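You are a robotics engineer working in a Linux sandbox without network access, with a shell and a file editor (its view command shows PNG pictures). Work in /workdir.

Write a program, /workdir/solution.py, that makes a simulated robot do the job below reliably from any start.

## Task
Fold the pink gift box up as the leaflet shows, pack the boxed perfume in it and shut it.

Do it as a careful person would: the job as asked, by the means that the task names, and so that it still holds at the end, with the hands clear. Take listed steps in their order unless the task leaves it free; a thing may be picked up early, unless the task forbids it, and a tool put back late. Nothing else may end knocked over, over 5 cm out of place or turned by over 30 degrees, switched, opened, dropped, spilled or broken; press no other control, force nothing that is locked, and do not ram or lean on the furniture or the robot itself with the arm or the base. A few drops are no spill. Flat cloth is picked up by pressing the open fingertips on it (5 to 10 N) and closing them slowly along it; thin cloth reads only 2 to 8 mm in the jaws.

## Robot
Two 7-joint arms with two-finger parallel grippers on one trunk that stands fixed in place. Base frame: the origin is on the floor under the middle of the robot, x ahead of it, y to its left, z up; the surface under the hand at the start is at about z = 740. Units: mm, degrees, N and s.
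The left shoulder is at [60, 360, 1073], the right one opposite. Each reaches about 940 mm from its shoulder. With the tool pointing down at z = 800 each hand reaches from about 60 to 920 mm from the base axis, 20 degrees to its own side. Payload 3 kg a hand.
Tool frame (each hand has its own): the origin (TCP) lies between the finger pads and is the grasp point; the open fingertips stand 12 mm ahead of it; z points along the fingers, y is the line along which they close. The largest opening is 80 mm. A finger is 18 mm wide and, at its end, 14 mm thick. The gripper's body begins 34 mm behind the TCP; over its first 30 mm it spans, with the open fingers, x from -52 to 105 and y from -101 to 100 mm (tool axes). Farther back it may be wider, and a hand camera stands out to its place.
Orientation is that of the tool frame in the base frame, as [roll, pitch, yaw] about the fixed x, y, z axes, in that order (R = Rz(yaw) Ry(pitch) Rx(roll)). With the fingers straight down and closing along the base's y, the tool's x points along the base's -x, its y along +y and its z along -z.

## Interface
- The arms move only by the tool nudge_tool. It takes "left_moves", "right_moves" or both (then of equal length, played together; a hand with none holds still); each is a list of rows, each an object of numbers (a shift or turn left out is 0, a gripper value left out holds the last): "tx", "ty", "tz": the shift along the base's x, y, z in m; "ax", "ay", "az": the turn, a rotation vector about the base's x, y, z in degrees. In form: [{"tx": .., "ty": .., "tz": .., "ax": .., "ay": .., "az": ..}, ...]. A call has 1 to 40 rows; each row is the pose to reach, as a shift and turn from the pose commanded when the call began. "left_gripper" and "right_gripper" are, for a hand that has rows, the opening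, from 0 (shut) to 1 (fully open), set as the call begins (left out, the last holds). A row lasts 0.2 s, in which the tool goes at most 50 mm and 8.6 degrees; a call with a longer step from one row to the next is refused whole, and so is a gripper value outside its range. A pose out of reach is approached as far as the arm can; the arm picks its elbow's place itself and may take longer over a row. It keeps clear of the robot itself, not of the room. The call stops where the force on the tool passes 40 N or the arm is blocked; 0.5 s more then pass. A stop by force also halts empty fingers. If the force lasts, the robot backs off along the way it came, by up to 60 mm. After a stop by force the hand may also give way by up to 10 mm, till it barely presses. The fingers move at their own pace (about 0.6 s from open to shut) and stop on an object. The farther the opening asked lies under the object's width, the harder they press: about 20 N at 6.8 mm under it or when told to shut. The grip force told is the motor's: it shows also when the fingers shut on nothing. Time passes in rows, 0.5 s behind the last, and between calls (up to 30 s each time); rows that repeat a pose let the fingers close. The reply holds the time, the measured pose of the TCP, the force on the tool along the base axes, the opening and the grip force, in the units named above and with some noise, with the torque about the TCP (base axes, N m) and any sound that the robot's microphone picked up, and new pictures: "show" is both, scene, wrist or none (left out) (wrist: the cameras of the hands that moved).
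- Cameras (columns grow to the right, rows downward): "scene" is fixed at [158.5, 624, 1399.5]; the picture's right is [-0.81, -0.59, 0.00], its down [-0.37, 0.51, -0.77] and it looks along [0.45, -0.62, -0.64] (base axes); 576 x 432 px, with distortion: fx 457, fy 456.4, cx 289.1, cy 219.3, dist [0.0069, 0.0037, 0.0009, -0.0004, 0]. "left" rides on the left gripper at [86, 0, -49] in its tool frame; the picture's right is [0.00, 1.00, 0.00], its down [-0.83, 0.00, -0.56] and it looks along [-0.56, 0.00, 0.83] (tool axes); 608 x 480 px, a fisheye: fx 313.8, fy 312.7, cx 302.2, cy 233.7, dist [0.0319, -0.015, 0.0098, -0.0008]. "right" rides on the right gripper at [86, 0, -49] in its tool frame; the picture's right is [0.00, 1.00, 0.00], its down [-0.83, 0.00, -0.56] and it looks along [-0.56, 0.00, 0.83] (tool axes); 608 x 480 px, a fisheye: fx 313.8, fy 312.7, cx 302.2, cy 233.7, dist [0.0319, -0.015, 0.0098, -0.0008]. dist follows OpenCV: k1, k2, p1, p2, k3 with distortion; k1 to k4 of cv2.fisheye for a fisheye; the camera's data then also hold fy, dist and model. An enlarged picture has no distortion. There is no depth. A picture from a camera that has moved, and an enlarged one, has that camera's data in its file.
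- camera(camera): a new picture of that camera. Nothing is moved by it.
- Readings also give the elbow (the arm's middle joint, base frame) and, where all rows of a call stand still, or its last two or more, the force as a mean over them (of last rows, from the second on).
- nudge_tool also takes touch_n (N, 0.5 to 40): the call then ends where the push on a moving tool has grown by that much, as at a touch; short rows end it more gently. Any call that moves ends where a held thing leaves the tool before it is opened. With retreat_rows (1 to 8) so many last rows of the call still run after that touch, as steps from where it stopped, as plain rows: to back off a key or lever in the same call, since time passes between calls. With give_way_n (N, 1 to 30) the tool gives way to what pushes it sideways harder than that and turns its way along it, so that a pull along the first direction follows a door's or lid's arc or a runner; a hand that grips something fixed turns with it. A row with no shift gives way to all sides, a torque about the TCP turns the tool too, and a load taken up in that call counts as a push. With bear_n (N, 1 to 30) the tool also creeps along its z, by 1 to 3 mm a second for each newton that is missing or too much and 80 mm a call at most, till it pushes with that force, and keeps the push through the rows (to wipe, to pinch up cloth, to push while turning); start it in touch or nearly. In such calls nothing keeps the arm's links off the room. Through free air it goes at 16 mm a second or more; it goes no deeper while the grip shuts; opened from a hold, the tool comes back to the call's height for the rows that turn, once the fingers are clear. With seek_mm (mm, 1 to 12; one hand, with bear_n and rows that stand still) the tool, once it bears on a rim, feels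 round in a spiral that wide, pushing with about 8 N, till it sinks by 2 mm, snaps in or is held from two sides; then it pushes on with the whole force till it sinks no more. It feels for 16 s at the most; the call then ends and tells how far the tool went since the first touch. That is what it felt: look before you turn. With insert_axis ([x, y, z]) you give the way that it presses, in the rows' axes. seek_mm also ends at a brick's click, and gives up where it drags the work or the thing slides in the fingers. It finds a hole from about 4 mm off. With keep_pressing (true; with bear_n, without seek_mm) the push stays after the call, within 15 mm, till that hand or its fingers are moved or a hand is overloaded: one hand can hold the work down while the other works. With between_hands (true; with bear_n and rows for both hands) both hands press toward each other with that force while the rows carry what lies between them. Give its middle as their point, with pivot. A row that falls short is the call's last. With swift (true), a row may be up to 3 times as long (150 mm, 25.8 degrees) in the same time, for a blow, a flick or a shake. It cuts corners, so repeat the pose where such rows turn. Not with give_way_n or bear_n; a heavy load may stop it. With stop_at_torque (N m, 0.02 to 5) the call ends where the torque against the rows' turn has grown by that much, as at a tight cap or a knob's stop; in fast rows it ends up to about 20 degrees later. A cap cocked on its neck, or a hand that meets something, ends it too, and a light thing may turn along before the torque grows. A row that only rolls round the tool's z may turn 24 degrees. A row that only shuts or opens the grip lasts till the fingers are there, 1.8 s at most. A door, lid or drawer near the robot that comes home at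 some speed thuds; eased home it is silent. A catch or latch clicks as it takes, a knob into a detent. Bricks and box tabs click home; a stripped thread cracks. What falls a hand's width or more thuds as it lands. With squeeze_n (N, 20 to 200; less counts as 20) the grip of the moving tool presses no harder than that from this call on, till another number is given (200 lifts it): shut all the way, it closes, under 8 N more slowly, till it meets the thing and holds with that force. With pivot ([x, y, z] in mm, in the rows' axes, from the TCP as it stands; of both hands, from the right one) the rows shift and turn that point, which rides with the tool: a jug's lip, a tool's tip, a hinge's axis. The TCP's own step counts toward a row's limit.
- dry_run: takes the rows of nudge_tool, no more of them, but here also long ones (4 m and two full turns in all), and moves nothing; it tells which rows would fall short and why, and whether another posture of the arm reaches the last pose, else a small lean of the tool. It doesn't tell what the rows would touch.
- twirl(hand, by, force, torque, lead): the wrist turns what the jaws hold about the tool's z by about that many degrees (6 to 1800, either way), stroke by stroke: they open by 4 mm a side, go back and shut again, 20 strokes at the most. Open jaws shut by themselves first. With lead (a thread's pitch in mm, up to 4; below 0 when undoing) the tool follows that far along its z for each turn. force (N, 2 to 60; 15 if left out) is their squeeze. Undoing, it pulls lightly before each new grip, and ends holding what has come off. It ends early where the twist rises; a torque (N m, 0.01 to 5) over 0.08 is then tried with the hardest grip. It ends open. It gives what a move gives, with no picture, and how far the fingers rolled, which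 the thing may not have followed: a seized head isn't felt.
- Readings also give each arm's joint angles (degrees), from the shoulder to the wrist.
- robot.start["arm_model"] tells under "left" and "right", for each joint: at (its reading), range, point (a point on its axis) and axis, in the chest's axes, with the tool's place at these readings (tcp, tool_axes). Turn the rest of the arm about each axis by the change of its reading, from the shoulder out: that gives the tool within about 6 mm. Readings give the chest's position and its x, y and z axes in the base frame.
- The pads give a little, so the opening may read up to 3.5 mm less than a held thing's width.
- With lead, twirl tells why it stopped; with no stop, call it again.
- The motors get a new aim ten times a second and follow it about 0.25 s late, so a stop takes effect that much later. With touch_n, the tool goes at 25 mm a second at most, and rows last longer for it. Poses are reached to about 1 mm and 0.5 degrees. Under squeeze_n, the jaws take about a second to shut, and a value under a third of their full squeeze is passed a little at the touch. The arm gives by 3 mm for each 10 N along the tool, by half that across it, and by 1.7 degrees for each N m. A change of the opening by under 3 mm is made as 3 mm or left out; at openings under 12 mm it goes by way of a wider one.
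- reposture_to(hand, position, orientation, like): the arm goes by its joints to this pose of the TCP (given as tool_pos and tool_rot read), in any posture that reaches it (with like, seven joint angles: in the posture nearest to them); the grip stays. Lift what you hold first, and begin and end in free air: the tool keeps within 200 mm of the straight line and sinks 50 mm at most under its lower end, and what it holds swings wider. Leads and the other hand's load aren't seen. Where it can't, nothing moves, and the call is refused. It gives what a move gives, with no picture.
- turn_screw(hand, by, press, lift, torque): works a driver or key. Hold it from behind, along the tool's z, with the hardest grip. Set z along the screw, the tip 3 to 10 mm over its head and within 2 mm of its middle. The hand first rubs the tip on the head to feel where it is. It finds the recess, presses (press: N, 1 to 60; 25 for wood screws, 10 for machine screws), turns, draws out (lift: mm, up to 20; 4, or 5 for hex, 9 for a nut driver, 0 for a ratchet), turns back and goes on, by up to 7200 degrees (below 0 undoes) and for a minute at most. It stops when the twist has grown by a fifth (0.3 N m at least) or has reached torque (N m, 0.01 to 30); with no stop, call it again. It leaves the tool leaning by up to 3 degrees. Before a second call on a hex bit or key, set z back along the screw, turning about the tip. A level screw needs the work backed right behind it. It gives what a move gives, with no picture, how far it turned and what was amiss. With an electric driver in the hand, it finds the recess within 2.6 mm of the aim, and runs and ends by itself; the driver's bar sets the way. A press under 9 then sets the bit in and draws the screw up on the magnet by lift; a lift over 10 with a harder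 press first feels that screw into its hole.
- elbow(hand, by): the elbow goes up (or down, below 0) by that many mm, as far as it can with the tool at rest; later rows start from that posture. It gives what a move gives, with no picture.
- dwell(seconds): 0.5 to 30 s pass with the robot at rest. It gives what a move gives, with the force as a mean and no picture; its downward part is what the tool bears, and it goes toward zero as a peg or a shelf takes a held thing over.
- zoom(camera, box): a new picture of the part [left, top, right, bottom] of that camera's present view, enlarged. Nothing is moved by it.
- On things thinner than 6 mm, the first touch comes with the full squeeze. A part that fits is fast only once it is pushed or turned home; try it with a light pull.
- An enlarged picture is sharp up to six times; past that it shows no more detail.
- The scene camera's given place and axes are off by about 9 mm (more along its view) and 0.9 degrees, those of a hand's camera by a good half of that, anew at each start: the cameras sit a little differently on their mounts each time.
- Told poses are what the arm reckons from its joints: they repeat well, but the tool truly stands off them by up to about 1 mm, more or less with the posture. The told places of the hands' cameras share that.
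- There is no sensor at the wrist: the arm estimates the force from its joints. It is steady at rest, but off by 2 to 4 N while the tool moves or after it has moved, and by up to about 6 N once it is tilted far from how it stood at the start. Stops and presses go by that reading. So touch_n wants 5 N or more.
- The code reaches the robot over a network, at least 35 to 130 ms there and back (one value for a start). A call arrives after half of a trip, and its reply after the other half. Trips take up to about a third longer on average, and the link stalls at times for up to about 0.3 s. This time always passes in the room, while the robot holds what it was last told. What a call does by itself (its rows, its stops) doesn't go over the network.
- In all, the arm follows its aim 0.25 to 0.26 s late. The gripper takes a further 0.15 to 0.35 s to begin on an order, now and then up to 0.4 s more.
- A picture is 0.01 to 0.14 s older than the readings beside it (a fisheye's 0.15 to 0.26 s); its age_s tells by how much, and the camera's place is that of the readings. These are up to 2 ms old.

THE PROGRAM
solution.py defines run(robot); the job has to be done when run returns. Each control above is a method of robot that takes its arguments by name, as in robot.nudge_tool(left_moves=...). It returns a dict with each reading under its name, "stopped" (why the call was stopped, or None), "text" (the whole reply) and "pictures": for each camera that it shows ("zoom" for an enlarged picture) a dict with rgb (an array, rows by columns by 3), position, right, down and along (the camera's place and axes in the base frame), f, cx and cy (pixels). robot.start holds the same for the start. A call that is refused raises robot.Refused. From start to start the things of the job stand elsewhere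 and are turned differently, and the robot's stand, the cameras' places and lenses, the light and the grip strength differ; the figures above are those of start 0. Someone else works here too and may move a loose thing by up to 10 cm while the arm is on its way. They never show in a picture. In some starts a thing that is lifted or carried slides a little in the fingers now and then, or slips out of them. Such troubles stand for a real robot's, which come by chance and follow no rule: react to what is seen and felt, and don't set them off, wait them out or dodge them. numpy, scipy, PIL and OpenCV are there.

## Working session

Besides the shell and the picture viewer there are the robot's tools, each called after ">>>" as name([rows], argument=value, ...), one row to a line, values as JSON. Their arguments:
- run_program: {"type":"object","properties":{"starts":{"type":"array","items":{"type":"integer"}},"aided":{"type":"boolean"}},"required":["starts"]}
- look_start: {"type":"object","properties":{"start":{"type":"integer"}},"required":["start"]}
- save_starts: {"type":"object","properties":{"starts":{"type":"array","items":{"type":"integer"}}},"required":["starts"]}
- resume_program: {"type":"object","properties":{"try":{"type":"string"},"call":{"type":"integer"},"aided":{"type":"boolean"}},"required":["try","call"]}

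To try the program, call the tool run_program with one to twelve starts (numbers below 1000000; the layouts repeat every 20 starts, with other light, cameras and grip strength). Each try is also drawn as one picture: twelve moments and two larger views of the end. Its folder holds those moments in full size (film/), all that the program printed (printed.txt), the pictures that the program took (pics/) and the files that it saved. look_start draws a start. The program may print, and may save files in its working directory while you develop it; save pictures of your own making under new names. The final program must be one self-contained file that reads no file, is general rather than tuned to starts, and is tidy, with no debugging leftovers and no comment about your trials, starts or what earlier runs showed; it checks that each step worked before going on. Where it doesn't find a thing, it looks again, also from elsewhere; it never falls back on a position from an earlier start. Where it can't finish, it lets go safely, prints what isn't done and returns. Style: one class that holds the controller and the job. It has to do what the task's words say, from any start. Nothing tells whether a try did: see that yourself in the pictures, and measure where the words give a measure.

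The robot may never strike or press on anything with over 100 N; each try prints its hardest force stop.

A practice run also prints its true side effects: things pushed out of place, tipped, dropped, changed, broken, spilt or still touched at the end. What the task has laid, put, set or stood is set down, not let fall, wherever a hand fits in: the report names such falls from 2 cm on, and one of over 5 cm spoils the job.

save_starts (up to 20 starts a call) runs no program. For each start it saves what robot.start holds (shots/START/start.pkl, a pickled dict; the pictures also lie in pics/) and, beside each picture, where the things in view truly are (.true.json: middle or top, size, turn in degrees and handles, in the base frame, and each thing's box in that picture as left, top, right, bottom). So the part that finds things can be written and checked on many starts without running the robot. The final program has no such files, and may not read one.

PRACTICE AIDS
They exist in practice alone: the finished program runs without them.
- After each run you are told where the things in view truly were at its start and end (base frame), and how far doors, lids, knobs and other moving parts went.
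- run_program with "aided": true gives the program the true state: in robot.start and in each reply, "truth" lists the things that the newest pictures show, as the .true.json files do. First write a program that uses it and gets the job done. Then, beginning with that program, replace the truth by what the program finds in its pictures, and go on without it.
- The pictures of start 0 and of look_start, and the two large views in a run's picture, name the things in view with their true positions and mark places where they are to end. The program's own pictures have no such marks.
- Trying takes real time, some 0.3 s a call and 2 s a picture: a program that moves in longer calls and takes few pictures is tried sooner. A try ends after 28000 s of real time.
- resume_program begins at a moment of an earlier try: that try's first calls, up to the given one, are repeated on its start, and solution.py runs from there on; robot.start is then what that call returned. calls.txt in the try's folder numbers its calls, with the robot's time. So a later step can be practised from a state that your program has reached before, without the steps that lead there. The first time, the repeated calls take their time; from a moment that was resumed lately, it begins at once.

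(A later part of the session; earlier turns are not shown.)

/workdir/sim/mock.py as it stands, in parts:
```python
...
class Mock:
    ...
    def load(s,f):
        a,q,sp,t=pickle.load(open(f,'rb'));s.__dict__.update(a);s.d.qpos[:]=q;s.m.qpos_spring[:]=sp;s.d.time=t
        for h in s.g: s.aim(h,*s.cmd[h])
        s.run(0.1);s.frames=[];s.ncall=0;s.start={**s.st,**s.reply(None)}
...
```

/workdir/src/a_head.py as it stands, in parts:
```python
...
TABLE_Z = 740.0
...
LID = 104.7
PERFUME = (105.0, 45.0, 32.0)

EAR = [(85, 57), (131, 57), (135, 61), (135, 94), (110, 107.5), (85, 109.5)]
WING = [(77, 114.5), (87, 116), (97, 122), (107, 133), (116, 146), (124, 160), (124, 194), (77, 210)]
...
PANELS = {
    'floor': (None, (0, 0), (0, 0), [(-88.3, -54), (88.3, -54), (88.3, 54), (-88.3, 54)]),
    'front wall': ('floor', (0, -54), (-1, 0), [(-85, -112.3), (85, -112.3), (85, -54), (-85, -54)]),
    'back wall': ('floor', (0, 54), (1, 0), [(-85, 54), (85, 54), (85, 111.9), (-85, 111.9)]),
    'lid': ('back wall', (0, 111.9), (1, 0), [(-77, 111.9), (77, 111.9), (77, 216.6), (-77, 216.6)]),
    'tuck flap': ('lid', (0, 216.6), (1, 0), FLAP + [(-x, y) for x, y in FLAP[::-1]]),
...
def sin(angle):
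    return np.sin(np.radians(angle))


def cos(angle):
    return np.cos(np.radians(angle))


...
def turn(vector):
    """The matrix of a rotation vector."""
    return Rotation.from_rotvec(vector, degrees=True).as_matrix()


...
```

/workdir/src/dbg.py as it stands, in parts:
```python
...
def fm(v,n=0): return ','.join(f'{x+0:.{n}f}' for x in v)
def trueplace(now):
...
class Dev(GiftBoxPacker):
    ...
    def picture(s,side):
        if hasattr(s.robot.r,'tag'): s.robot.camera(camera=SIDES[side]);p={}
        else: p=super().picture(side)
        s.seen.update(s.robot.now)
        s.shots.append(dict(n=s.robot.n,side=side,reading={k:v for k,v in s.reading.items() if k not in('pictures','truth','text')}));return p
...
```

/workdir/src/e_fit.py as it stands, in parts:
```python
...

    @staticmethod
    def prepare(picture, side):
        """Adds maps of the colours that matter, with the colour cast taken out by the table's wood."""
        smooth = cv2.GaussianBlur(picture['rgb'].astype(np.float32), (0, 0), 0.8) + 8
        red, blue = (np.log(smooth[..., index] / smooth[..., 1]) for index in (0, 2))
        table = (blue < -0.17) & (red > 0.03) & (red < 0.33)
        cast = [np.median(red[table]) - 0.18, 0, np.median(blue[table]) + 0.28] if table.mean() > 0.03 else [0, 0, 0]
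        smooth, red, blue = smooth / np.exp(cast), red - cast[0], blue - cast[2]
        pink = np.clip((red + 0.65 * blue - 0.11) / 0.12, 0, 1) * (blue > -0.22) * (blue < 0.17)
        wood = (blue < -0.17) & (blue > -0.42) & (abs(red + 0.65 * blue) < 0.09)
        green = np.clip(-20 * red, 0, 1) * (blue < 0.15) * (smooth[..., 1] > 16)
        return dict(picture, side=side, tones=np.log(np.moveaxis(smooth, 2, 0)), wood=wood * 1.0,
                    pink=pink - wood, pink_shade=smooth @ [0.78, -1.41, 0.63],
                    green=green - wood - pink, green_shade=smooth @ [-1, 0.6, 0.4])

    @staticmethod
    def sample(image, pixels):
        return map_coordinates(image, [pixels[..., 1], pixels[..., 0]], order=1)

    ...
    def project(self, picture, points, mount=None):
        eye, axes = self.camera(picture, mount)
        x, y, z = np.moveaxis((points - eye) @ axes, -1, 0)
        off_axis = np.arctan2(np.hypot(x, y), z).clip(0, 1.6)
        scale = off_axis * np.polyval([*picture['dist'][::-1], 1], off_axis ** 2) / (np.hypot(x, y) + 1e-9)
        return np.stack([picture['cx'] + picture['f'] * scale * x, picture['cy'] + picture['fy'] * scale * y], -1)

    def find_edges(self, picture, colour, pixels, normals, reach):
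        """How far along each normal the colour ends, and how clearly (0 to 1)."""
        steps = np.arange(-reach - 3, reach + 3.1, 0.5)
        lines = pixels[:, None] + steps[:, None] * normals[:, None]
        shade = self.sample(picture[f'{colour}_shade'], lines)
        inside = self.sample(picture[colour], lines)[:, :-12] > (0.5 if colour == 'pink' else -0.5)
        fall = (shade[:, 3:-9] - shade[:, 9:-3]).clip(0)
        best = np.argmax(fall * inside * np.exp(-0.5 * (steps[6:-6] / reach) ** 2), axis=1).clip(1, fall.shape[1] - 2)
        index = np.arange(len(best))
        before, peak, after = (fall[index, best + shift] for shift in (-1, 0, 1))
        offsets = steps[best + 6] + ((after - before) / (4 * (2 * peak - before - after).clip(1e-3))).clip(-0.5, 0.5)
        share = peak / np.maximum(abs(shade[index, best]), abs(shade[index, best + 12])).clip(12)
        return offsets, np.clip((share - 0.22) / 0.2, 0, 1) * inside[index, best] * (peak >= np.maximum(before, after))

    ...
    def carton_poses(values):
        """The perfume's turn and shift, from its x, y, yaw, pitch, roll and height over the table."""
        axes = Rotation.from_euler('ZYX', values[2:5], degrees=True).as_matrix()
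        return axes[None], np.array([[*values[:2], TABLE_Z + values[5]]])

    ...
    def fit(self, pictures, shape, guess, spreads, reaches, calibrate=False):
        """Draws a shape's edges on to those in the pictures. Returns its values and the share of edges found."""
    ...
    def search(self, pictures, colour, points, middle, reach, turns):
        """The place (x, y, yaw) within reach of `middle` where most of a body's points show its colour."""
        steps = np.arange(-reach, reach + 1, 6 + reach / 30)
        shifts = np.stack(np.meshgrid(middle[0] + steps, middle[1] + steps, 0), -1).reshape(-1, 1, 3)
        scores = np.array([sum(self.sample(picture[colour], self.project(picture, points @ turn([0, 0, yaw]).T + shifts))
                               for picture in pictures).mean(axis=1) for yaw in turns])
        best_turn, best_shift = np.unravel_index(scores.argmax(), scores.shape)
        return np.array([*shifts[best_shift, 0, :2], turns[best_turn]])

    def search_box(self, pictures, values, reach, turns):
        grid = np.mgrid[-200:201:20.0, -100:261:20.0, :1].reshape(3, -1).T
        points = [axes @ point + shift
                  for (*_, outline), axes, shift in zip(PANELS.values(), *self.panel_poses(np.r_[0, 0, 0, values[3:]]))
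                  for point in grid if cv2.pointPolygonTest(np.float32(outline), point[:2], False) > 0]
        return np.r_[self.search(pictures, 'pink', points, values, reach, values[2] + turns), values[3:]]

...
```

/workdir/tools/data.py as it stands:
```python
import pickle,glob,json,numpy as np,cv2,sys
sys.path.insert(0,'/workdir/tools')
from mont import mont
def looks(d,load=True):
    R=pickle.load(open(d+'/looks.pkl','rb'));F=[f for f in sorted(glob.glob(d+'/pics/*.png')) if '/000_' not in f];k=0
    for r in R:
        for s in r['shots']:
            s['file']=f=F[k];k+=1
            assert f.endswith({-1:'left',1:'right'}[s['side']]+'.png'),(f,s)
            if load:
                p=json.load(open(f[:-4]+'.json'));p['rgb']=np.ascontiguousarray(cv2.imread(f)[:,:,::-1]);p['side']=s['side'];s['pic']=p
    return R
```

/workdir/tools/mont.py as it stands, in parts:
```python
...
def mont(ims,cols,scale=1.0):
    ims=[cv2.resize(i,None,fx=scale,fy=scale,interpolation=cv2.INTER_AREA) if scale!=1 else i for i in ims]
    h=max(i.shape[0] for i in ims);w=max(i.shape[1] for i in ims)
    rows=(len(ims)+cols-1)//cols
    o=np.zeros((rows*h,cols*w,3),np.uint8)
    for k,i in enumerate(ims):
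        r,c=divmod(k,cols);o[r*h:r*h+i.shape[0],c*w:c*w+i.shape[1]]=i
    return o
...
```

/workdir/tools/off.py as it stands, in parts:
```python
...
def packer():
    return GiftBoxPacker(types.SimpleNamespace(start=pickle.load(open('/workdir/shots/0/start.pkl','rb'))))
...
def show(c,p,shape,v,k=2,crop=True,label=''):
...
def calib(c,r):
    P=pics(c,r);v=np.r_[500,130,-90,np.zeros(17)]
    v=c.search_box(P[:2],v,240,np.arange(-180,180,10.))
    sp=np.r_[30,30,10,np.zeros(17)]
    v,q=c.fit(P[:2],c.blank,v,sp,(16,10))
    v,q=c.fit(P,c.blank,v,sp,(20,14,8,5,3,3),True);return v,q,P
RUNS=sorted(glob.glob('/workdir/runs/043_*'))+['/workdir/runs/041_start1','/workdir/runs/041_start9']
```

```bash
cd /workdir; export OMP_NUM_THREADS=1 OPENBLAS_NUM_THREADS=1
cat > /tmp/t2.py <<'E'
exec(open('/workdir/tools/off.py').read())
r=looks('/workdir/runs/043_start5')[0];c=packer();v,q,P=calib(c,r);print(v[:3],trueplace(r['truth']),{k:t['now'] for k,t in r['truth'].items() if 'now' in t and abs(t['now'])>.5})
print([ (k,t.get('centre')) for k,t in r['truth'].items() if 'now' not in t])
cv2.imwrite('/workdir/view/a.png',mont([show(c,p,c.blank,v,k=1,crop=False) for p in P],3))
E
python /tmp/t2.py
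```

```text
[ 536.1    7.5 -115.8] [ 533.7    7.  -115.7] {}
[('pink gift box', [534.0, 7.0, 741.0]), ('boxed perfume', [543.0, -266.0, 756.0]), ('inside', None)]
```

View /workdir/view/a.png

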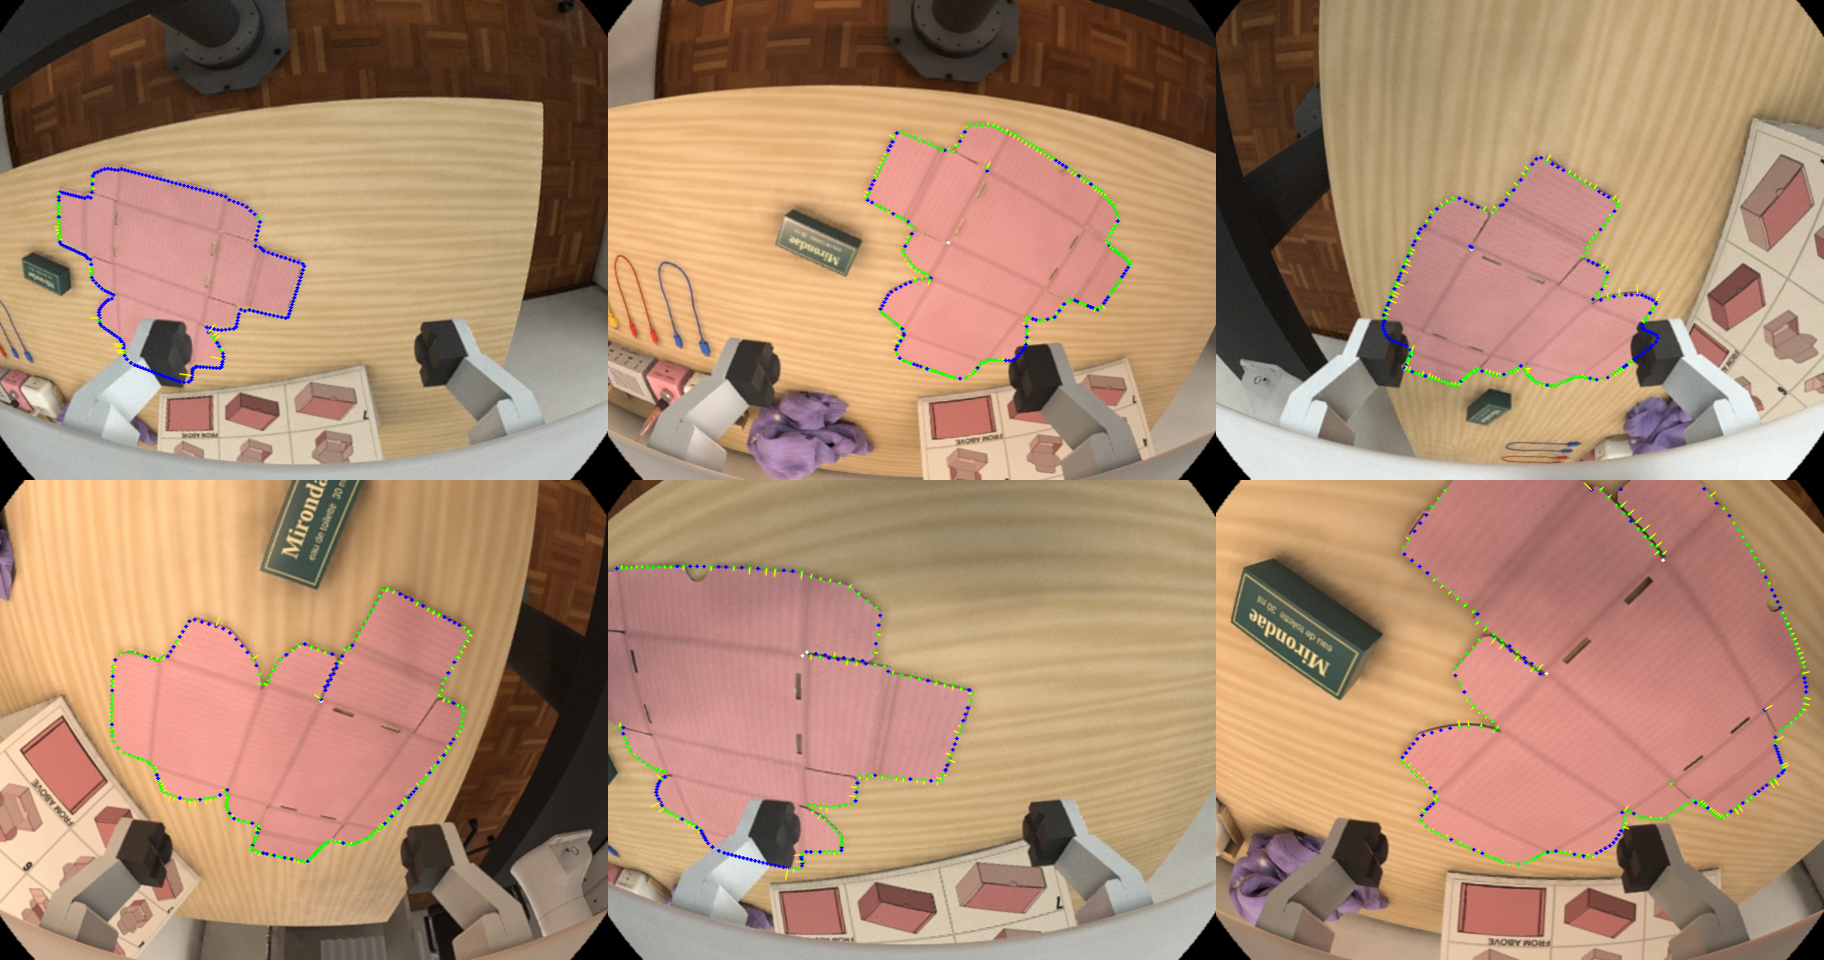

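```bash
cd /workdir; export OMP_NUM_THREADS=1 OPENBLAS_NUM_THREADS=1
cat > /tmp/t2.py <<'E'
exec(open('/workdir/tools/off.py').read())
for d in RUNS:
    r=looks(d)[0];c=packer();v,q,P=calib(c,r);o=[]
    for p in P:
        w,q=c.fit([p],c.blank,v,np.r_[30,30,10,np.zeros(17)],(8,5,3));o.append(f"{fm(w[:3]-trueplace(r['truth']),1)} q{q:.2f}")
    print(d[-7:],' | '.join(o))
    if d.endswith('t5'): print([p.get('age_s') for p in P],[s['reading']['clock'] for s in r['shots']], P[0].keys())
E
python /tmp/t2.py; head -12 runs/043_start5/log.txt
```

```text
start12 -0.3,0.6,0.1 q0.72 | -0.7,-0.1,0.2 q0.76 | -0.4,0.6,0.3 q0.76 | -0.3,0.4,-0.0 q0.71 | -1.0,0.5,-0.1 q0.60 | -0.2,1.0,0.1 q0.54
start13 -0.5,-0.1,-0.1 q0.82 | -0.4,-0.8,-0.1 q0.72 | -0.2,-0.1,0.0 q0.67 | -0.3,-0.3,-0.1 q0.71 | -0.2,-0.5,-0.2 q0.63 | -0.2,-0.0,-0.1 q0.60
start15 -0.8,-0.5,-0.0 q0.70 | -1.2,-0.5,-0.0 q0.76 | -0.9,0.3,0.0 q0.64 | -1.0,-0.0,-0.0 q0.67 | -0.9,0.6,-0.2 q0.57 | -0.6,0.4,0.0 q0.47
start16 1.2,-0.3,0.2 q0.74 | 0.7,-0.9,0.1 q0.71 | 0.9,0.3,0.2 q0.68 | 0.5,-0.2,-0.1 q0.69 | 1.4,0.4,0.1 q0.65 | 0.5,-0.5,0.1 q0.64
start17 0.7,-1.6,0.1 q0.69 | 0.6,-1.1,0.2 q0.57 | 1.2,-0.4,0.3 q0.67 | 1.2,-0.3,-0.0 q0.72 | 1.0,-0.3,0.1 q0.64 | 0.8,-0.2,0.1 q0.65
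_start5 -4.9,1.0,-0.5 q0.50 | 2.3,-0.1,-0.1 q0.72 | 2.9,1.2,0.2 q0.62 | 2.4,0.8,-0.1 q0.71 | 2.3,0.3,-0.2 q0.60 | 2.0,0.5,0.1 q0.73
[0.165, 0.26, 0.189, 0.23, 0.188, 0.262] [1.8, 1.8, 12.6, 12.6, 15.4, 15.4] dict_keys(['position', 'right', 'down', 'along', 'f', 'cx', 'cy', 'fy', 'dist', 'model', 'age_s', 'rgb', 'side', 'tones', 'wood', 'pink', 'pink_shade', 'green', 'green_shade'])
_start6 0.4,-0.7,-0.1 q0.71 | 0.4,-0.9,-0.0 q0.75 | 0.2,0.1,0.1 q0.71 | 0.2,-0.4,-0.2 q0.65 | 0.1,0.1,-0.2 q0.72 | -0.0,-0.5,0.0 q0.61
_start7 -0.4,0.5,0.2 q0.69 | -0.9,-0.2,0.2 q0.77 | -0.6,0.5,0.2 q0.66 | -0.5,0.4,0.1 q0.71 | -0.7,0.4,0.2 q0.58 | -0.1,1.0,0.2 q0.68
_start1 -1.0,-0.5,0.3 q0.75 | -1.0,-0.3,0.2 q0.76 | -0.8,0.0,0.3 q0.68 | -0.7,-0.7,0.1 q0.69 | -0.8,0.6,0.2 q0.58 | -0.7,0.3,0.2 q0.60
_start9 -0.3,-0.4,0.0 q0.76 | -0.3,-0.3,-0.0 q0.56 | -0.2,0.0,0.0 q0.70 | -0.1,-0.3,-0.2 q0.68 | 0.0,-0.0,-0.0 q0.66 | -0.1,-0.3,-0.0 q0.67
## survey 0
[1] views:858 t=2 L p=-180,-30,330 o=80.0 F=-0,-1,0 R p=220,-30,330 o=80.0 F=2,1,-0 |  | d=63,34,-26
[4] swing:812 t=6 L p=-180,-30,330 o=80.0 F=0,-0,-0 q=-86,42,112,128,-30,86,33 asked=-86,42,112,128,-30,86,33 |  | d=63,34,-26
[5] swing:812 t=10 R p=219,-30,330 o=80.0 F=2,3,-0 q=-68,40,105,123,-28,83,52 asked=-67,41,105,123,-29,84,53 |  | d=63,34,-26
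[6] views:858 t=13 L p=-213,-70,220 o=80.0 F=-1,-1,1 R p=147,104,220 o=80.0 F=0,2,-2 |  | d=-0,-0,-0
[9] views:858 t=15 L p=-160,-66,150 o=80.0 F=-0,-1,1 R p=110,64,150 o=80.0 F=-0,2,-1 |  | d=-0,-0,-0
   q l -55,46,77,130,-58,56,44 sw=44 r -46,50,76,124,-60,59,50 sw=48 place 534,7,-116
## park_perfume 0
[12] grasp_perfume:608 t=18 R p=242,126,142 o=76.0 F=0,2,-0 |  | d=0,-0,-0
[14] grasp_perfume:608 t=19 R p=242,126,72 o=76.0 F=1,2,-0 |  | d=0,0,0
[16] grasp_perfume:615 t=22 R p=242,128,18 o=76.0 F=0,0,-1 |  | d=0,0,0
[17] grasp_perfume:616 t=26 R p=242,128,18 o=44.9 F=1,1,-1 |  | d=0,0,0
```

```bash
cd /workdir; export OMP_NUM_THREADS=1 OPENBLAS_NUM_THREADS=1
cat > /tmp/t3.py <<'E'
exec(open('/workdir/tools/off.py').read())
from multiprocessing import Pool
def one(d):
    R=looks(d);c=packer();calib(c,R[0]);o=[]
    for i,r in enumerate(R):
        if r['kind']=='look': continue
        t=r['truth'].get('boxed perfume')
        o.append(dict(d=d,i=i,step=r['step'],mounts=dict(c.mounts),pics=[(s['pic'],s['side']) for s in r['shots']],t=t,prior=r['prior'],reading=r['shots'][0]['reading']))
    return o
A=sum(Pool(2).map(one,RUNS),[]);pickle.dump(A,open('/tmp/perf.pkl','wb'))
print(len(A));print(A[1]['t'])
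for a in A:
    if a['d'][-2:] in('t6','12'): print(a['d'][-7:],a['i'],a['step'],a['reading']['right_tool_pos'],a['reading']['right_opening'],a['t'] and (a['t']['centre'],a['t']['yaw'],a['t'].get('tilt')))
c=packer();ims=[]
for a in [a for a in A if a['i']][::5][:16]:
    c.mounts=a['mounts'];p=c.prepare(*a['pics'][0]);t=a['t']
    im=show(c,p,c.carton,np.r_[t['centre'][:2],t['yaw'],0,0,t['centre'][2]-740],k=1,crop=False,label=f"{a['d'][-2:]} {a['i']}")
    ims+=[im]
cv2.imwrite('/workdir/view/a.png',mont(ims,4,0.72))
E
python /tmp/t3.py
```

```text
96
{'name': 'boxed perfume', 'centre': [552.0, -180.0, 756.0], 'size': [105.0, 45.0, 32.0], 'yaw': 123.0, 'tilt': 0, 'foot_top_z': [740.0, 772.0]}
start12 0 survey [470.1, -149.7, 1070.6] 80.0 ([552.0, -180.0, 756.0], 123.0, 0)
start12 1 park_perfume [551.5, -180.3, 882.1] 76.0 ([552.0, -180.0, 756.0], 123.0, 0)
start12 2 park_perfume [552.2, -179.2, 811.6] 76.0 ([552.0, -180.0, 756.0], 123.0, 0)
start12 3 park_perfume [551.7, -180.5, 758.5] 45.0 ([551.0, -180.0, 756.0], 123.0, 0)
start12 4 park_perfume [561.2, -296.0, 888.5] 70.0 ([562.0, -295.0, 756.0], 90.0, 0)
start12 32 pack_perfume [561.8, -295.2, 881.7] 76.0 ([562.0, -295.0, 756.0], 90.0, 0)
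start12 33 pack_perfume [562.7, -294.8, 812.2] 76.0 ([562.0, -295.0, 756.0], 90.0, 0)
start12 34 pack_perfume [562.1, -294.5, 767.5] 44.8 ([562.0, -295.0, 756.0], 90.0, 0)
start12 35 pack_perfume [484.7, 74.3, 838.5] 44.8 ([485.0, 74.0, 827.0], 91.0, 0)
start12 37 pack_perfume [463.5, -16.5, 971.1] 79.8 ([485.0, 74.0, 759.0], 91.0, 0)
_start6 0 survey [469.6, -150.0, 1070.2] 80.0 ([421.0, -158.0, 756.0], -41.0, 0)
_start6 1 park_perfume [420.9, -158.8, 881.5] 76.0 ([421.0, -158.0, 756.0], -41.0, 0)
_start6 2 park_perfume [420.7, -157.9, 812.1] 76.0 ([421.0, -158.0, 756.0], -41.0, 0)
_start6 3 park_perfume [421.7, -157.3, 758.2] 44.8 ([422.0, -157.0, 756.0], -41.0, 0)
_start6 4 park_perfume [459.9, -294.4, 888.2] 69.6 ([460.0, -278.0, 756.0], -86.0, 0)
_start6 35 pack_perfume [459.9, -277.9, 882.1] 76.0 ([460.0, -278.0, 756.0], -86.0, 0)
_start6 36 pack_perfume [460.0, -278.3, 811.6] 76.0 ([460.0, -278.0, 756.0], -86.0, 0)
_start6 37 pack_perfume [460.6, -277.7, 767.2] 44.8 ([461.0, -277.0, 756.0], -86.0, 0)
_start6 38 pack_perfume [489.4, 76.3, 839.1] 44.8 ([490.0, 77.0, 828.0], -91.0, 0)
_start6 41 pack_perfume [490.2, 76.3, 882.3] 75.6 ([490.0, 78.0, 759.0], -91.0, 0)
_start6 42 pack_perfume [489.7, 78.3, 811.9] 75.6 ([490.0, 78.0, 759.0], -91.0, 0)
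_start6 45 pack_perfume [489.6, 77.8, 881.4] 75.6 ([491.0, 79.0, 759.0], -91.0, 0)
_start6 46 pack_perfume [491.5, 79.1, 813.2] 75.6 ([491.0, 80.0, 759.0], -91.0, 0)
```

View /workdir/view/a.png

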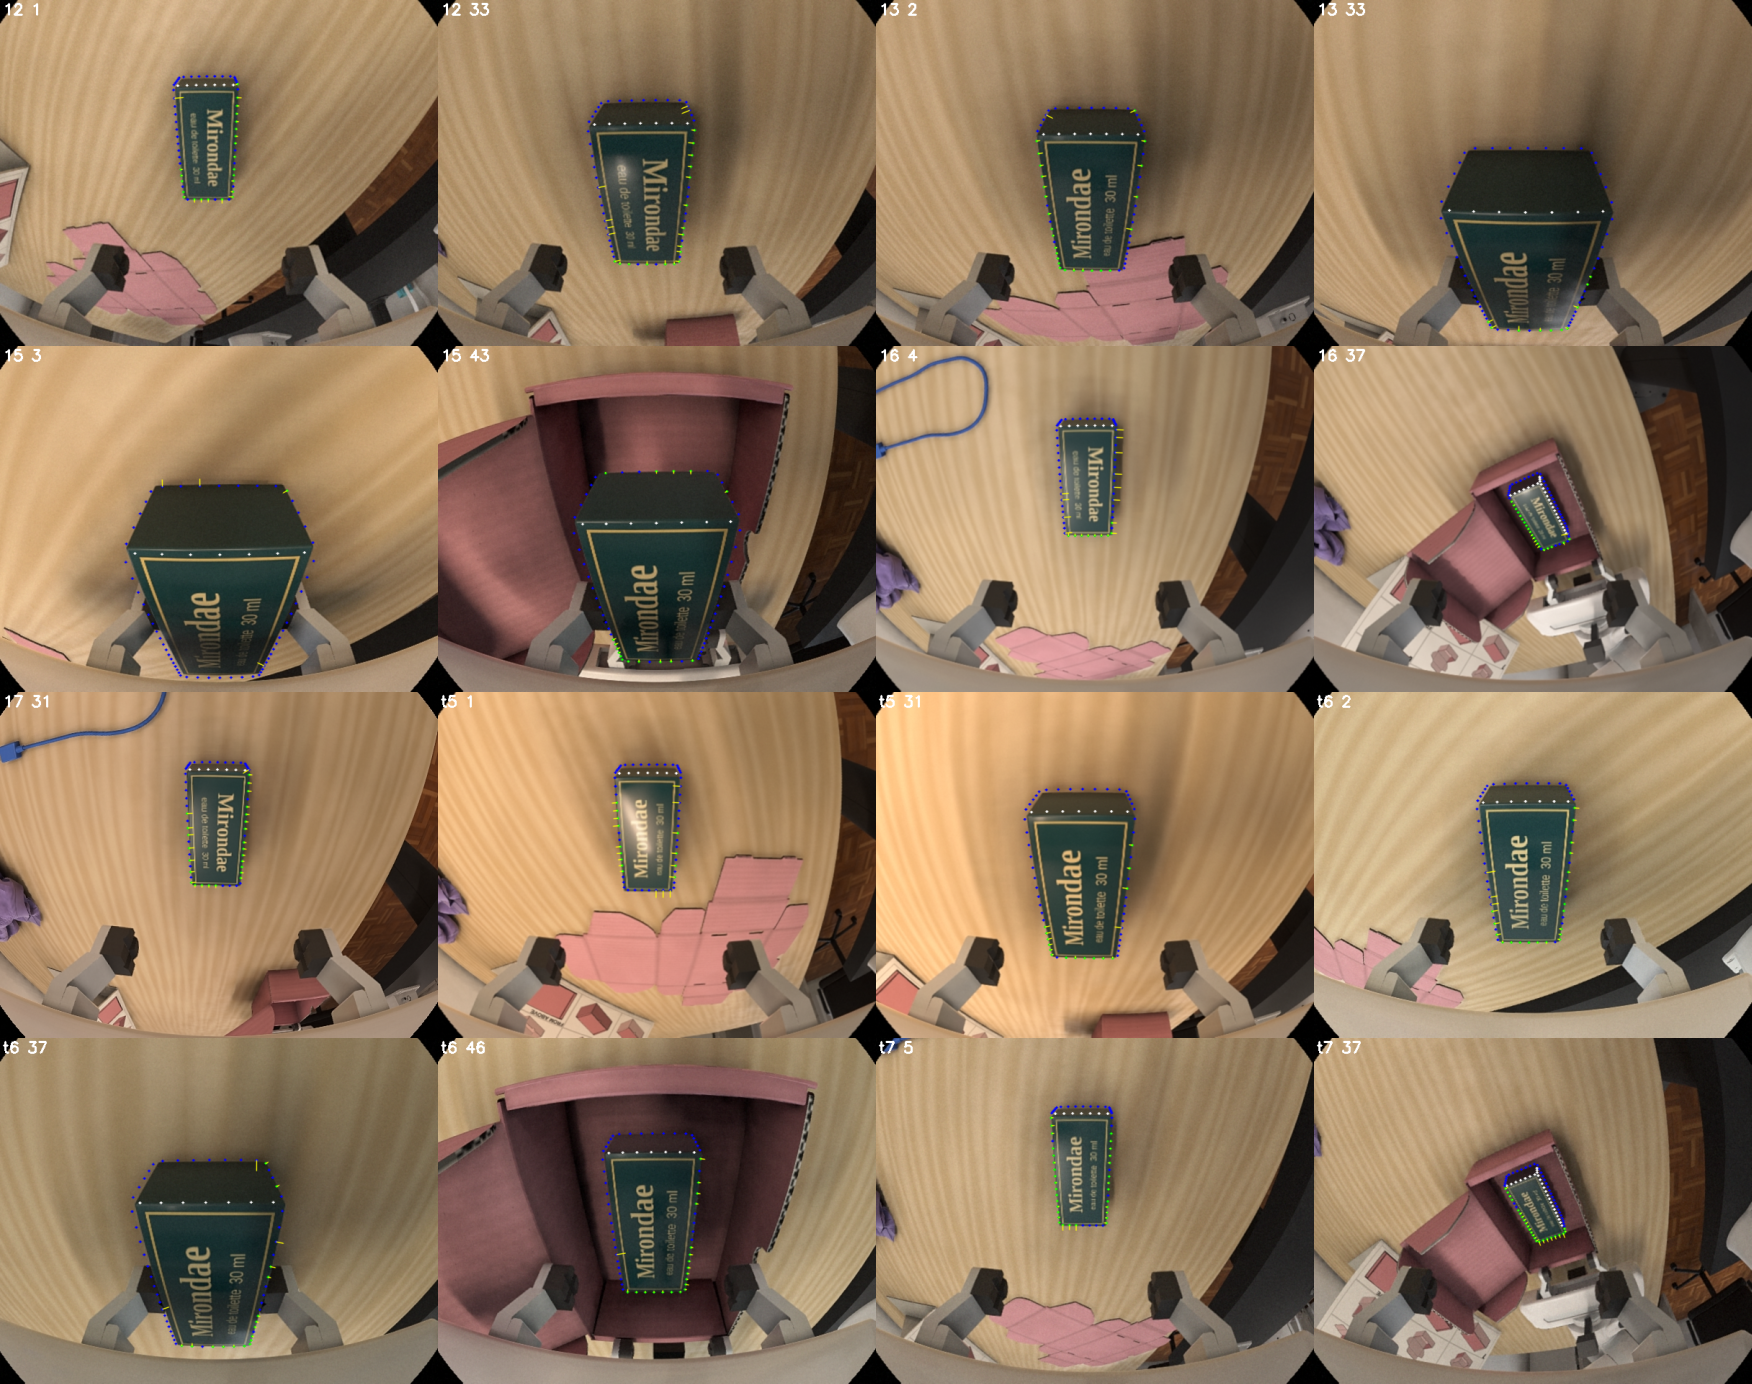

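```bash
cd /workdir; export OMP_NUM_THREADS=1 OPENBLAS_NUM_THREADS=1
python - <<'E'
s=open('src/e_fit.py').read()
old=s[s.index("        green = np.clip(-20"):s.index("    @staticmethod\n    def sample")]
new='''        green = np.clip(-20 * red, 0, 1) * (blue < 0.15) * (smooth[..., 1] > 16)
        unprinted = partial(cv2.morphologyEx, op=cv2.MORPH_CLOSE, kernel=np.ones((7, 7)))
        return dict(picture, side=side, tones=np.log(np.moveaxis(smooth, 2, 0)), wood=wood * 1.0,
                    pink=pink - wood, pink_shade=smooth @ [0.78, -1.41, 0.63],
                    green=unprinted(green - wood - pink), green_shade=unprinted(smooth @ [-1, 0.6, 0.4]))

'''
s=s.replace(old,new).replace("(0.5 if colour == 'pink' else -0.5)","(0.5 if colour == 'pink' else -np.inf)")
s+='''
    def match_perfume(self, pictures, middle, reach):
        """The perfume's best fitting pose within reach of a point, and the share of its edges that are found."""
        points = np.mgrid[-45:46:15.0, -15:16:15.0, :1].reshape(3, -1).T + [0, 0, TABLE_Z + 26]
        spot = self.search(pictures, 'green', points, middle, reach, np.arange(0, 180, 15.0))
        spot = self.search(pictures, 'green', points, spot, 18, spot[2] + np.arange(-15, 16, 5))
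        return max((self.fit_perfume(pictures, np.r_[spot, posture]) for posture in POSTURES), key=lambda fit: fit[1])

    def fit_perfume(self, pictures, guess, spreads=(20, 20, 15, 1, 0, 1)):
        return self.fit(pictures, self.carton, guess, spreads, (22, 15, 9, 6, 4, 3))
'''
open('src/e_fit.py','w').write(s)
s=open('src/a_head.py').read()
s=s.replace("PERFUME = (105.0, 45.0, 32.0)\n","PERFUME = (105.0, 45.0, 32.0)\nPOSTURES = ((0, 0, 16), (0, 90, 22.5))      # pitch, roll and height of the perfume on its back and on its side\n")
open('src/a_head.py','w').write(s)
E
cat > /tmp/t4.py <<'E'
exec(open('/workdir/tools/off.py').read())
A=pickle.load(open('/tmp/perf.pkl','rb'));c=packer();G={};rng=np.random.default_rng(0)
for a in A:
    c.mounts=a['mounts'];P=[c.prepare(*p) for p in a['pics']];t=a['t'];T=np.r_[t['centre'][:2],t['yaw'],0,0,t['centre'][2]-740];z=a['reading']['right_tool_pos'][2]-740
    if a['i']==0: k='survey';v,q=c.match_perfume(P,(520,-130),270)
    elif a['reading']['right_opening']<50:
        k='hand'+str(int(z>50));s=rng.uniform(-1,1,3)*(8,6,5);v,q=c.fit_perfume(P,T+np.r_[s[0]*cos(T[2]),s[0]*sin(T[2]),0,s[1],0,s[2]],(10,10,3,10,0,10))
    else: k='z%d'%(round(z/70)*70);v,q=c.match_perfume(P,T[:2]+rng.uniform(-90,90,2),150)
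    e=v-T;e[2]=(e[2]+90)%180-90;G.setdefault(k,[]).append(np.r_[e,q])
    if abs(e).max()>4: print(a['d'][-7:],a['i'],k,e,round(q,2))
for k,g in G.items():
    g=np.array(g);print(k,len(g),'mean',g[:,:6].mean(0),'max',abs(g[:,:6]).max(0),'q',fm(np.percentile(g[:,6],[0,50,100]),2))
# false positives
qs=[]
for a in A[1::3]:
    c.mounts=a['mounts'];P=[c.prepare(*p) for p in a['pics']];T=np.array(a['t']['centre'][:2])
    for off in((190,0),(0,-190),(0,190),(-190,0)): qs.append(c.match_perfume(P,T+off,60)[1])
print(np.sort(qs)[-8:]*100)
E
time python /tmp/t4.py
```

```text
start12 32 z140 [ 0.4  8.9 -0.1 -0.   0.  -0.2] 0.62
start13 2 z70 [ 3.3 15.6 -0.3 -0.1  0.  -0.7] 0.57
start16 32 z140 [-0.9  8.3 -0.1 -0.   0.  -0. ] 0.55
start16 37 z210 [-2.6 -8.1  0.1 -0.  90.   3.4] 0.5
start17 36 z210 [ 0.3 -2.9  4.4  0.1 90.   3.5] 0.42
_start5 31 z70 [ 0.2 14.9 -0.9 -0.1  0.  -0.8] 0.43
_start6 45 z140 [-1.   9.1 -0.1 -0.   0.  -2.6] 0.6
_start1 2 z140 [-0.9  7.4  0.2 -0.1  0.  -0.3] 0.64
_start1 31 z140 [-0.6  8.2  0.1 -0.   0.  -0.3] 0.59
_start1 37 z210 [-2.8 -2.7  0.5 -0.  90.   3.5] 0.59
_start9 33 z140 [-0.4  5.2 -0.5 -0.   0.  -0.1] 0.53
_start9 35 z210 [-3.1 -3.9 -0.4 -0.  90.   3.4] 0.49
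survey 10 mean [ 0.1  0.7  0.2 -0.2  0.  -0.1] max [1.4 1.8 0.8 0.4 0.  0.3] q 0.50,0.63,0.73
z140 34 mean [-0.4  2.2 -0.2  0.1  0.  -0.5] max [1.8 9.1 0.7 0.2 0.  2.6] q 0.53,0.72,0.86
z70 19 mean [-0.1  2.8 -0.2  0.   0.  -1.1] max [ 3.3 15.6  0.9  0.5  0.   2.3] q 0.43,0.74,0.87
hand0 16 mean [-0.   1.6 -0.1  0.1  0.  -1.2] max [2.4 2.7 0.3 0.3 0.  2.5] q 0.70,0.80,0.90
hand1 8 mean [ 0.   1.5 -0.   0.   0.  -1.5] max [1.3 2.2 0.6 0.9 0.  2.1] q 0.60,0.70,0.77
z210 9 mean [-0.4 -0.5  0.2 -0.  40.  -0.1] max [ 3.2  8.1  4.4  0.1 90.   3.5] q 0.42,0.49,0.59
[25.  29.5 31.  33.1 36.2 37.9 48.5 58.6]
real	0m11.517s
user	0m11.330s
sys	0m0.184s
```

```bash
cd /workdir; export OMP_NUM_THREADS=1 OPENBLAS_NUM_THREADS=1
python - <<'E'
s=open('src/e_fit.py').read()
s=s[:s.index("    def match_perfume")]+'''    def match_perfume(self, pictures, middle, reach):
        """The perfume's best fitting pose within reach of a point, and the share of its edges that are found."""
        top = self.grid(45, 15, 15) + [0, 0, TABLE_Z + PERFUME[2]]
        spot = self.search(pictures, 'green', top, middle, reach, np.arange(0, 180, 15.0))
        spot = self.search(pictures, 'green', top * [1.15, 1.4, 1], spot, 18, spot[2] + np.arange(-15, 16, 3))
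        fits = [self.fit_perfume(pictures, np.r_[spot, posture], (20, 20, 15, 1, 0, 2), (9, 6, 4, 3)) for posture in POSTURES]
        return max(fits, key=lambda fit: fit[1] - 0.12 * sin(fit[0][4]))

    def fit_perfume(self, pictures, guess, spreads, reaches):
        values, share = self.fit(pictures, self.carton, guess, spreads, reaches)
        (axes,), (middle,) = self.carton_poses(values)
        body = self.grid(45, 12, 6) @ axes.T + middle
        green = max(np.mean(self.sample(picture['green'], self.project(picture, body)) > 0.5) for picture in pictures)
        self.green = green
        return values, share * (green > 0.2)

    @staticmethod
    def grid(x, y, step):
        return np.mgrid[-x:x + 0.1:step, -y:y + 0.1:step, :1].reshape(3, -1).T
'''
s=s.replace("unprinted(smooth @ [-1, 0.6, 0.4])","unprinted(smooth @ [-1, 0.6, 0])")
s=s.replace('''        steps = np.arange(-reach, reach + 1, 6 + reach / 30)
        shifts = np.stack(np.meshgrid(middle[0] + steps, middle[1] + steps, 0), -1).reshape(-1, 1, 3)
''','''        shifts = self.grid(reach, reach, 2.5 + reach / 20)[:, None] + [*middle[:2], 0]
''')
s=s.replace('''        grid = np.mgrid[-200:201:20.0, -100:261:20.0, :1].reshape(3, -1).T
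''','').replace("for point in grid if","for point in self.grid(200, 260, 20) if")
open('src/e_fit.py','w').write(s)
E
sed -i 's/(10,10,3,10,0,10))/(10,10,3,10,0,10),(30,22,15,9,6,4,3))/; s/np.r_\[e,q\]/np.r_[e,q,c.green]/; s/\[0,50,100\]),2))/[0,50,100]),2),"green",g[:,7].min())/' /tmp/t4.py
time python /tmp/t4.py
```

```text
start12 37 z210 [-4.5 -2.4  0.7  0.1  0.  -3.3] 0.41
start13 34 hand1 [-2.  -2.   1.  -1.2  0.   4.3] 0.31
start13 36 z210 [-4.6 -2.9  0.7  0.1  0.  -3.3] 0.49
start15 2 z70 [-11.1   8.2   0.4  -0.1   0.   -2.3] 0.57
start15 4 z140 [ -0.4 -19.   -0.1  -0.    0.   -0.7] 0.37
start15 40 z140 [ -0.4 -19.2  -0.1  -0.    0.   -0.6] 0.4
start15 43 hand1 [-2.4 -2.8  0.9 -0.7  0.   6.5] 0.25
start15 45 z210 [-5.8 -2.6  1.2  0.1  0.  -3.2] 0.33
start16 1 z140 [-6.5 -9.8 -0.4  0.   0.   0.1] 0.34
start16 32 z140 [ -0.9 -13.3  -0.1  -0.    0.    0. ] 0.35
start16 37 z210 [-5.5 -4.3  0.3 -0.1  0.  -2.7] 0.33
start17 4 z140 [ 0.2  6.8 -0.1  0.   0.  -0.1] 0.61
start17 33 hand0 [0.4 3.2 0.1 8.9 0.  6.4] 0.2
_start5 33 hand1 [-2.9 -0.9  1.6 -2.2  0.   4.7] 0.24
_start5 35 z210 [-4.4 -2.5  0.4 -0.   0.  -3. ] 0.33
_start6 4 z140 [  0.1 -15.4  -0.4   0.    0.    0.1] 0.35
_start6 35 z140 [  0.6 -11.8  -0.5  -0.    0.   -0.4] 0.39
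_start6 36 z70 [-1.6 19.6 -0.3  0.   0.  -0.9] 0.44
_start6 42 z70 [-0.1 20.4 -0.4  0.   0.  -2.2] 0.48
_start7 1 z140 [ -0.1 -16.2   0.1   0.    0.   -0.4] 0.41
_start7 3 z70 [-0.7 13.  -0.3 -0.   0.  -1.2] 0.51
_start7 37 z210 [-5.3 -4.8  0.4 -0.1  0.  -2.6] 0.42
_start1 1 z140 [-4.   7.1  0.3 -0.   0.  -0.8] 0.6
_start1 34 z140 [-0.4 -5.3  0.3 -0.   0.  -0.1] 0.35
_start1 37 z210 [-5.2 -2.8  1.5 -0.   0.  -3.1] 0.34
_start9 2 z140 [-1.2  5.1 -0.4 -0.   0.  -0.7] 0.64
_start9 35 z210 [-5.9 -3.7 -0.1 -0.1  0.  -2.8] 0.38
survey 10 mean [ 0.1  0.8  0.2 -0.3  0.  -0.1] max [1.5 2.1 0.9 0.5 0.  0.4] q 0.47,0.60,0.72 green 0.975
z140 34 mean [-0.5 -1.8 -0.2  0.1  0.  -0.8] max [ 6.5 19.2  0.6  0.2  0.   2.1] q 0.34,0.66,0.85 green 0.35
z70 19 mean [-0.8  4.1 -0.2 -0.1  0.  -1.4] max [11.1 20.4  0.5  0.2  0.   2.4] q 0.44,0.80,0.90 green 0.525
hand0 16 mean [-0.   1.7 -0.   0.6  0.  -0.8] max [2.4 3.2 0.4 8.9 0.  6.4] q 0.20,0.66,0.81 green 0.6375
hand1 8 mean [-1.5  0.2  0.9 -1.4  0.   1.6] max [2.9 2.8 1.9 3.7 0.  6.5] q 0.24,0.37,0.61 green 0.6625
z210 9 mean [-4.7 -3.2  0.3 -0.   0.  -3. ] max [5.9 4.8 2.3 0.1 0.  3.3] q 0.19,0.34,0.49 green 0.2625
[ 0.   0.   0.   0.   0.   3.6 14.7 28.4]
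real	0m10.472s
user	0m10.279s
sys	0m0.152s
```

```bash
cd /workdir; export OMP_NUM_THREADS=1 OPENBLAS_NUM_THREADS=1
python - <<'E'
s=open('src/e_fit.py').read()
s=s.replace("unprinted(smooth @ [-1, 0.6, 0])","unprinted(smooth @ [-1, 0.6, 0.4])")
old=s[s.index("        spot = self.search(pictures, 'green', top * "):s.index("        return max(fits")]
s=s.replace(old,'''        x, y, yaw = self.search(pictures, 'green', top * [1.15, 1.4, 1], spot, 18, spot[2] + np.arange(-15, 16, 3))
        fits = [self.fit_perfume(pictures, [x + along * cos(yaw), y + along * sin(yaw), yaw, *posture],
                                 (20, 20, 15, 1, 0, 2), (14, 9, 6, 4, 3))
                for posture in POSTURES for along in range(-24, 25, 8)]
''')
open('src/e_fit.py','w').write(s)
E
time python /tmp/t4.py
```

```text
_start1 37 z210 [-2.7 -8.4  0.5 -0.  90.   3.3] 0.61
_start9 35 z210 [-3.2 -8.3 -0.2 -0.1 90.   3.4] 0.66
survey 10 mean [ 0.2  0.7  0.2 -0.2  0.  -0.1] max [1.5 1.9 1.1 0.4 0.  0.6] q 0.55,0.64,0.76 green 0.8375
z140 34 mean [-0.4  1.2 -0.2  0.1  0.  -1. ] max [1.8 3.4 0.6 0.2 0.  2. ] q 0.55,0.78,0.87 green 0.25
z70 19 mean [-0.2  1.5 -0.2 -0.1  0.  -1.4] max [1.7 2.4 0.5 0.3 0.  2.3] q 0.65,0.83,0.89 green 0.4
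hand0 16 mean [-0.   1.6 -0.1  0.1  0.  -1.2] max [2.4 2.8 0.3 0.3 0.  2.5] q 0.70,0.80,0.87 green 0.6125
hand1 8 mean [ 0.   1.5  0.   0.   0.  -1.5] max [1.3 2.2 0.6 0.9 0.  2.2] q 0.58,0.69,0.79 green 0.7625
z210 9 mean [ 0.  -0.5 -0.2 -0.1 20.  -1.5] max [ 3.2  8.4  0.9  0.1 90.   3.4] q 0.46,0.52,0.66 green 0.2875
[ 0.   0.   0.   8.8 13.3 20.6 28.5 34.8]
real	0m30.317s
user	0m29.989s
sys	0m0.320s
```

```bash
cd /workdir; export OMP_NUM_THREADS=1 OPENBLAS_NUM_THREADS=1
cat > /tmp/t5.py <<'E'
exec(open('/workdir/tools/off.py').read())
A=[a for a in pickle.load(open('/tmp/perf.pkl','rb')) if a['i']==0];c=packer();ims=[]
for a in A:
    c.mounts=a['mounts'];P=[c.prepare(*p) for p in a['pics']]
    G=np.moveaxis(np.mgrid[150:1000:5.,-500:520:5.,740:741],0,-1)[:,:,0]
    W=np.array([c.sample(cv2.blur(p['wood'],(5,5)),c.project(p,G)) for p in P]);n=(W>.7).sum(0)
    K=np.array([c.sample(p['pink'],c.project(p,G)) for p in P]);k=(K>.7).sum(0)
    im=np.stack([k*40,n*40+(n>0)*15,n*40+k*40],-1).clip(0,255).astype(np.uint8)
    pl=a['prior']['place'];Q=np.vstack([v[3] for v in PANELS.values()])@turn([0,0,pl[2]])[:2,:2].T+pl[:2];b=np.array([max(Q[:,0].min()+108,415),70])
    im=cv2.resize(im,None,fx=2,fy=2,interpolation=0)
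    for v in PANELS.values():
        q=(np.array(v[3])@turn([0,0,-90])[:2,:2].T+b-[150,-500])/2.5;cv2.polylines(im,[q[:,::-1].astype(np.int32)],True,(255,255,0),1)
    im=np.ascontiguousarray(im[::-1,::-1]);cv2.putText(im,a['d'][-2:],(4,20),0,.7,(255,255,255),2);ims.append(im)
cv2.imwrite('/workdir/view/a.png',mont(ims,4))
E
python /tmp/t5.py
```

```text
(no output)
```

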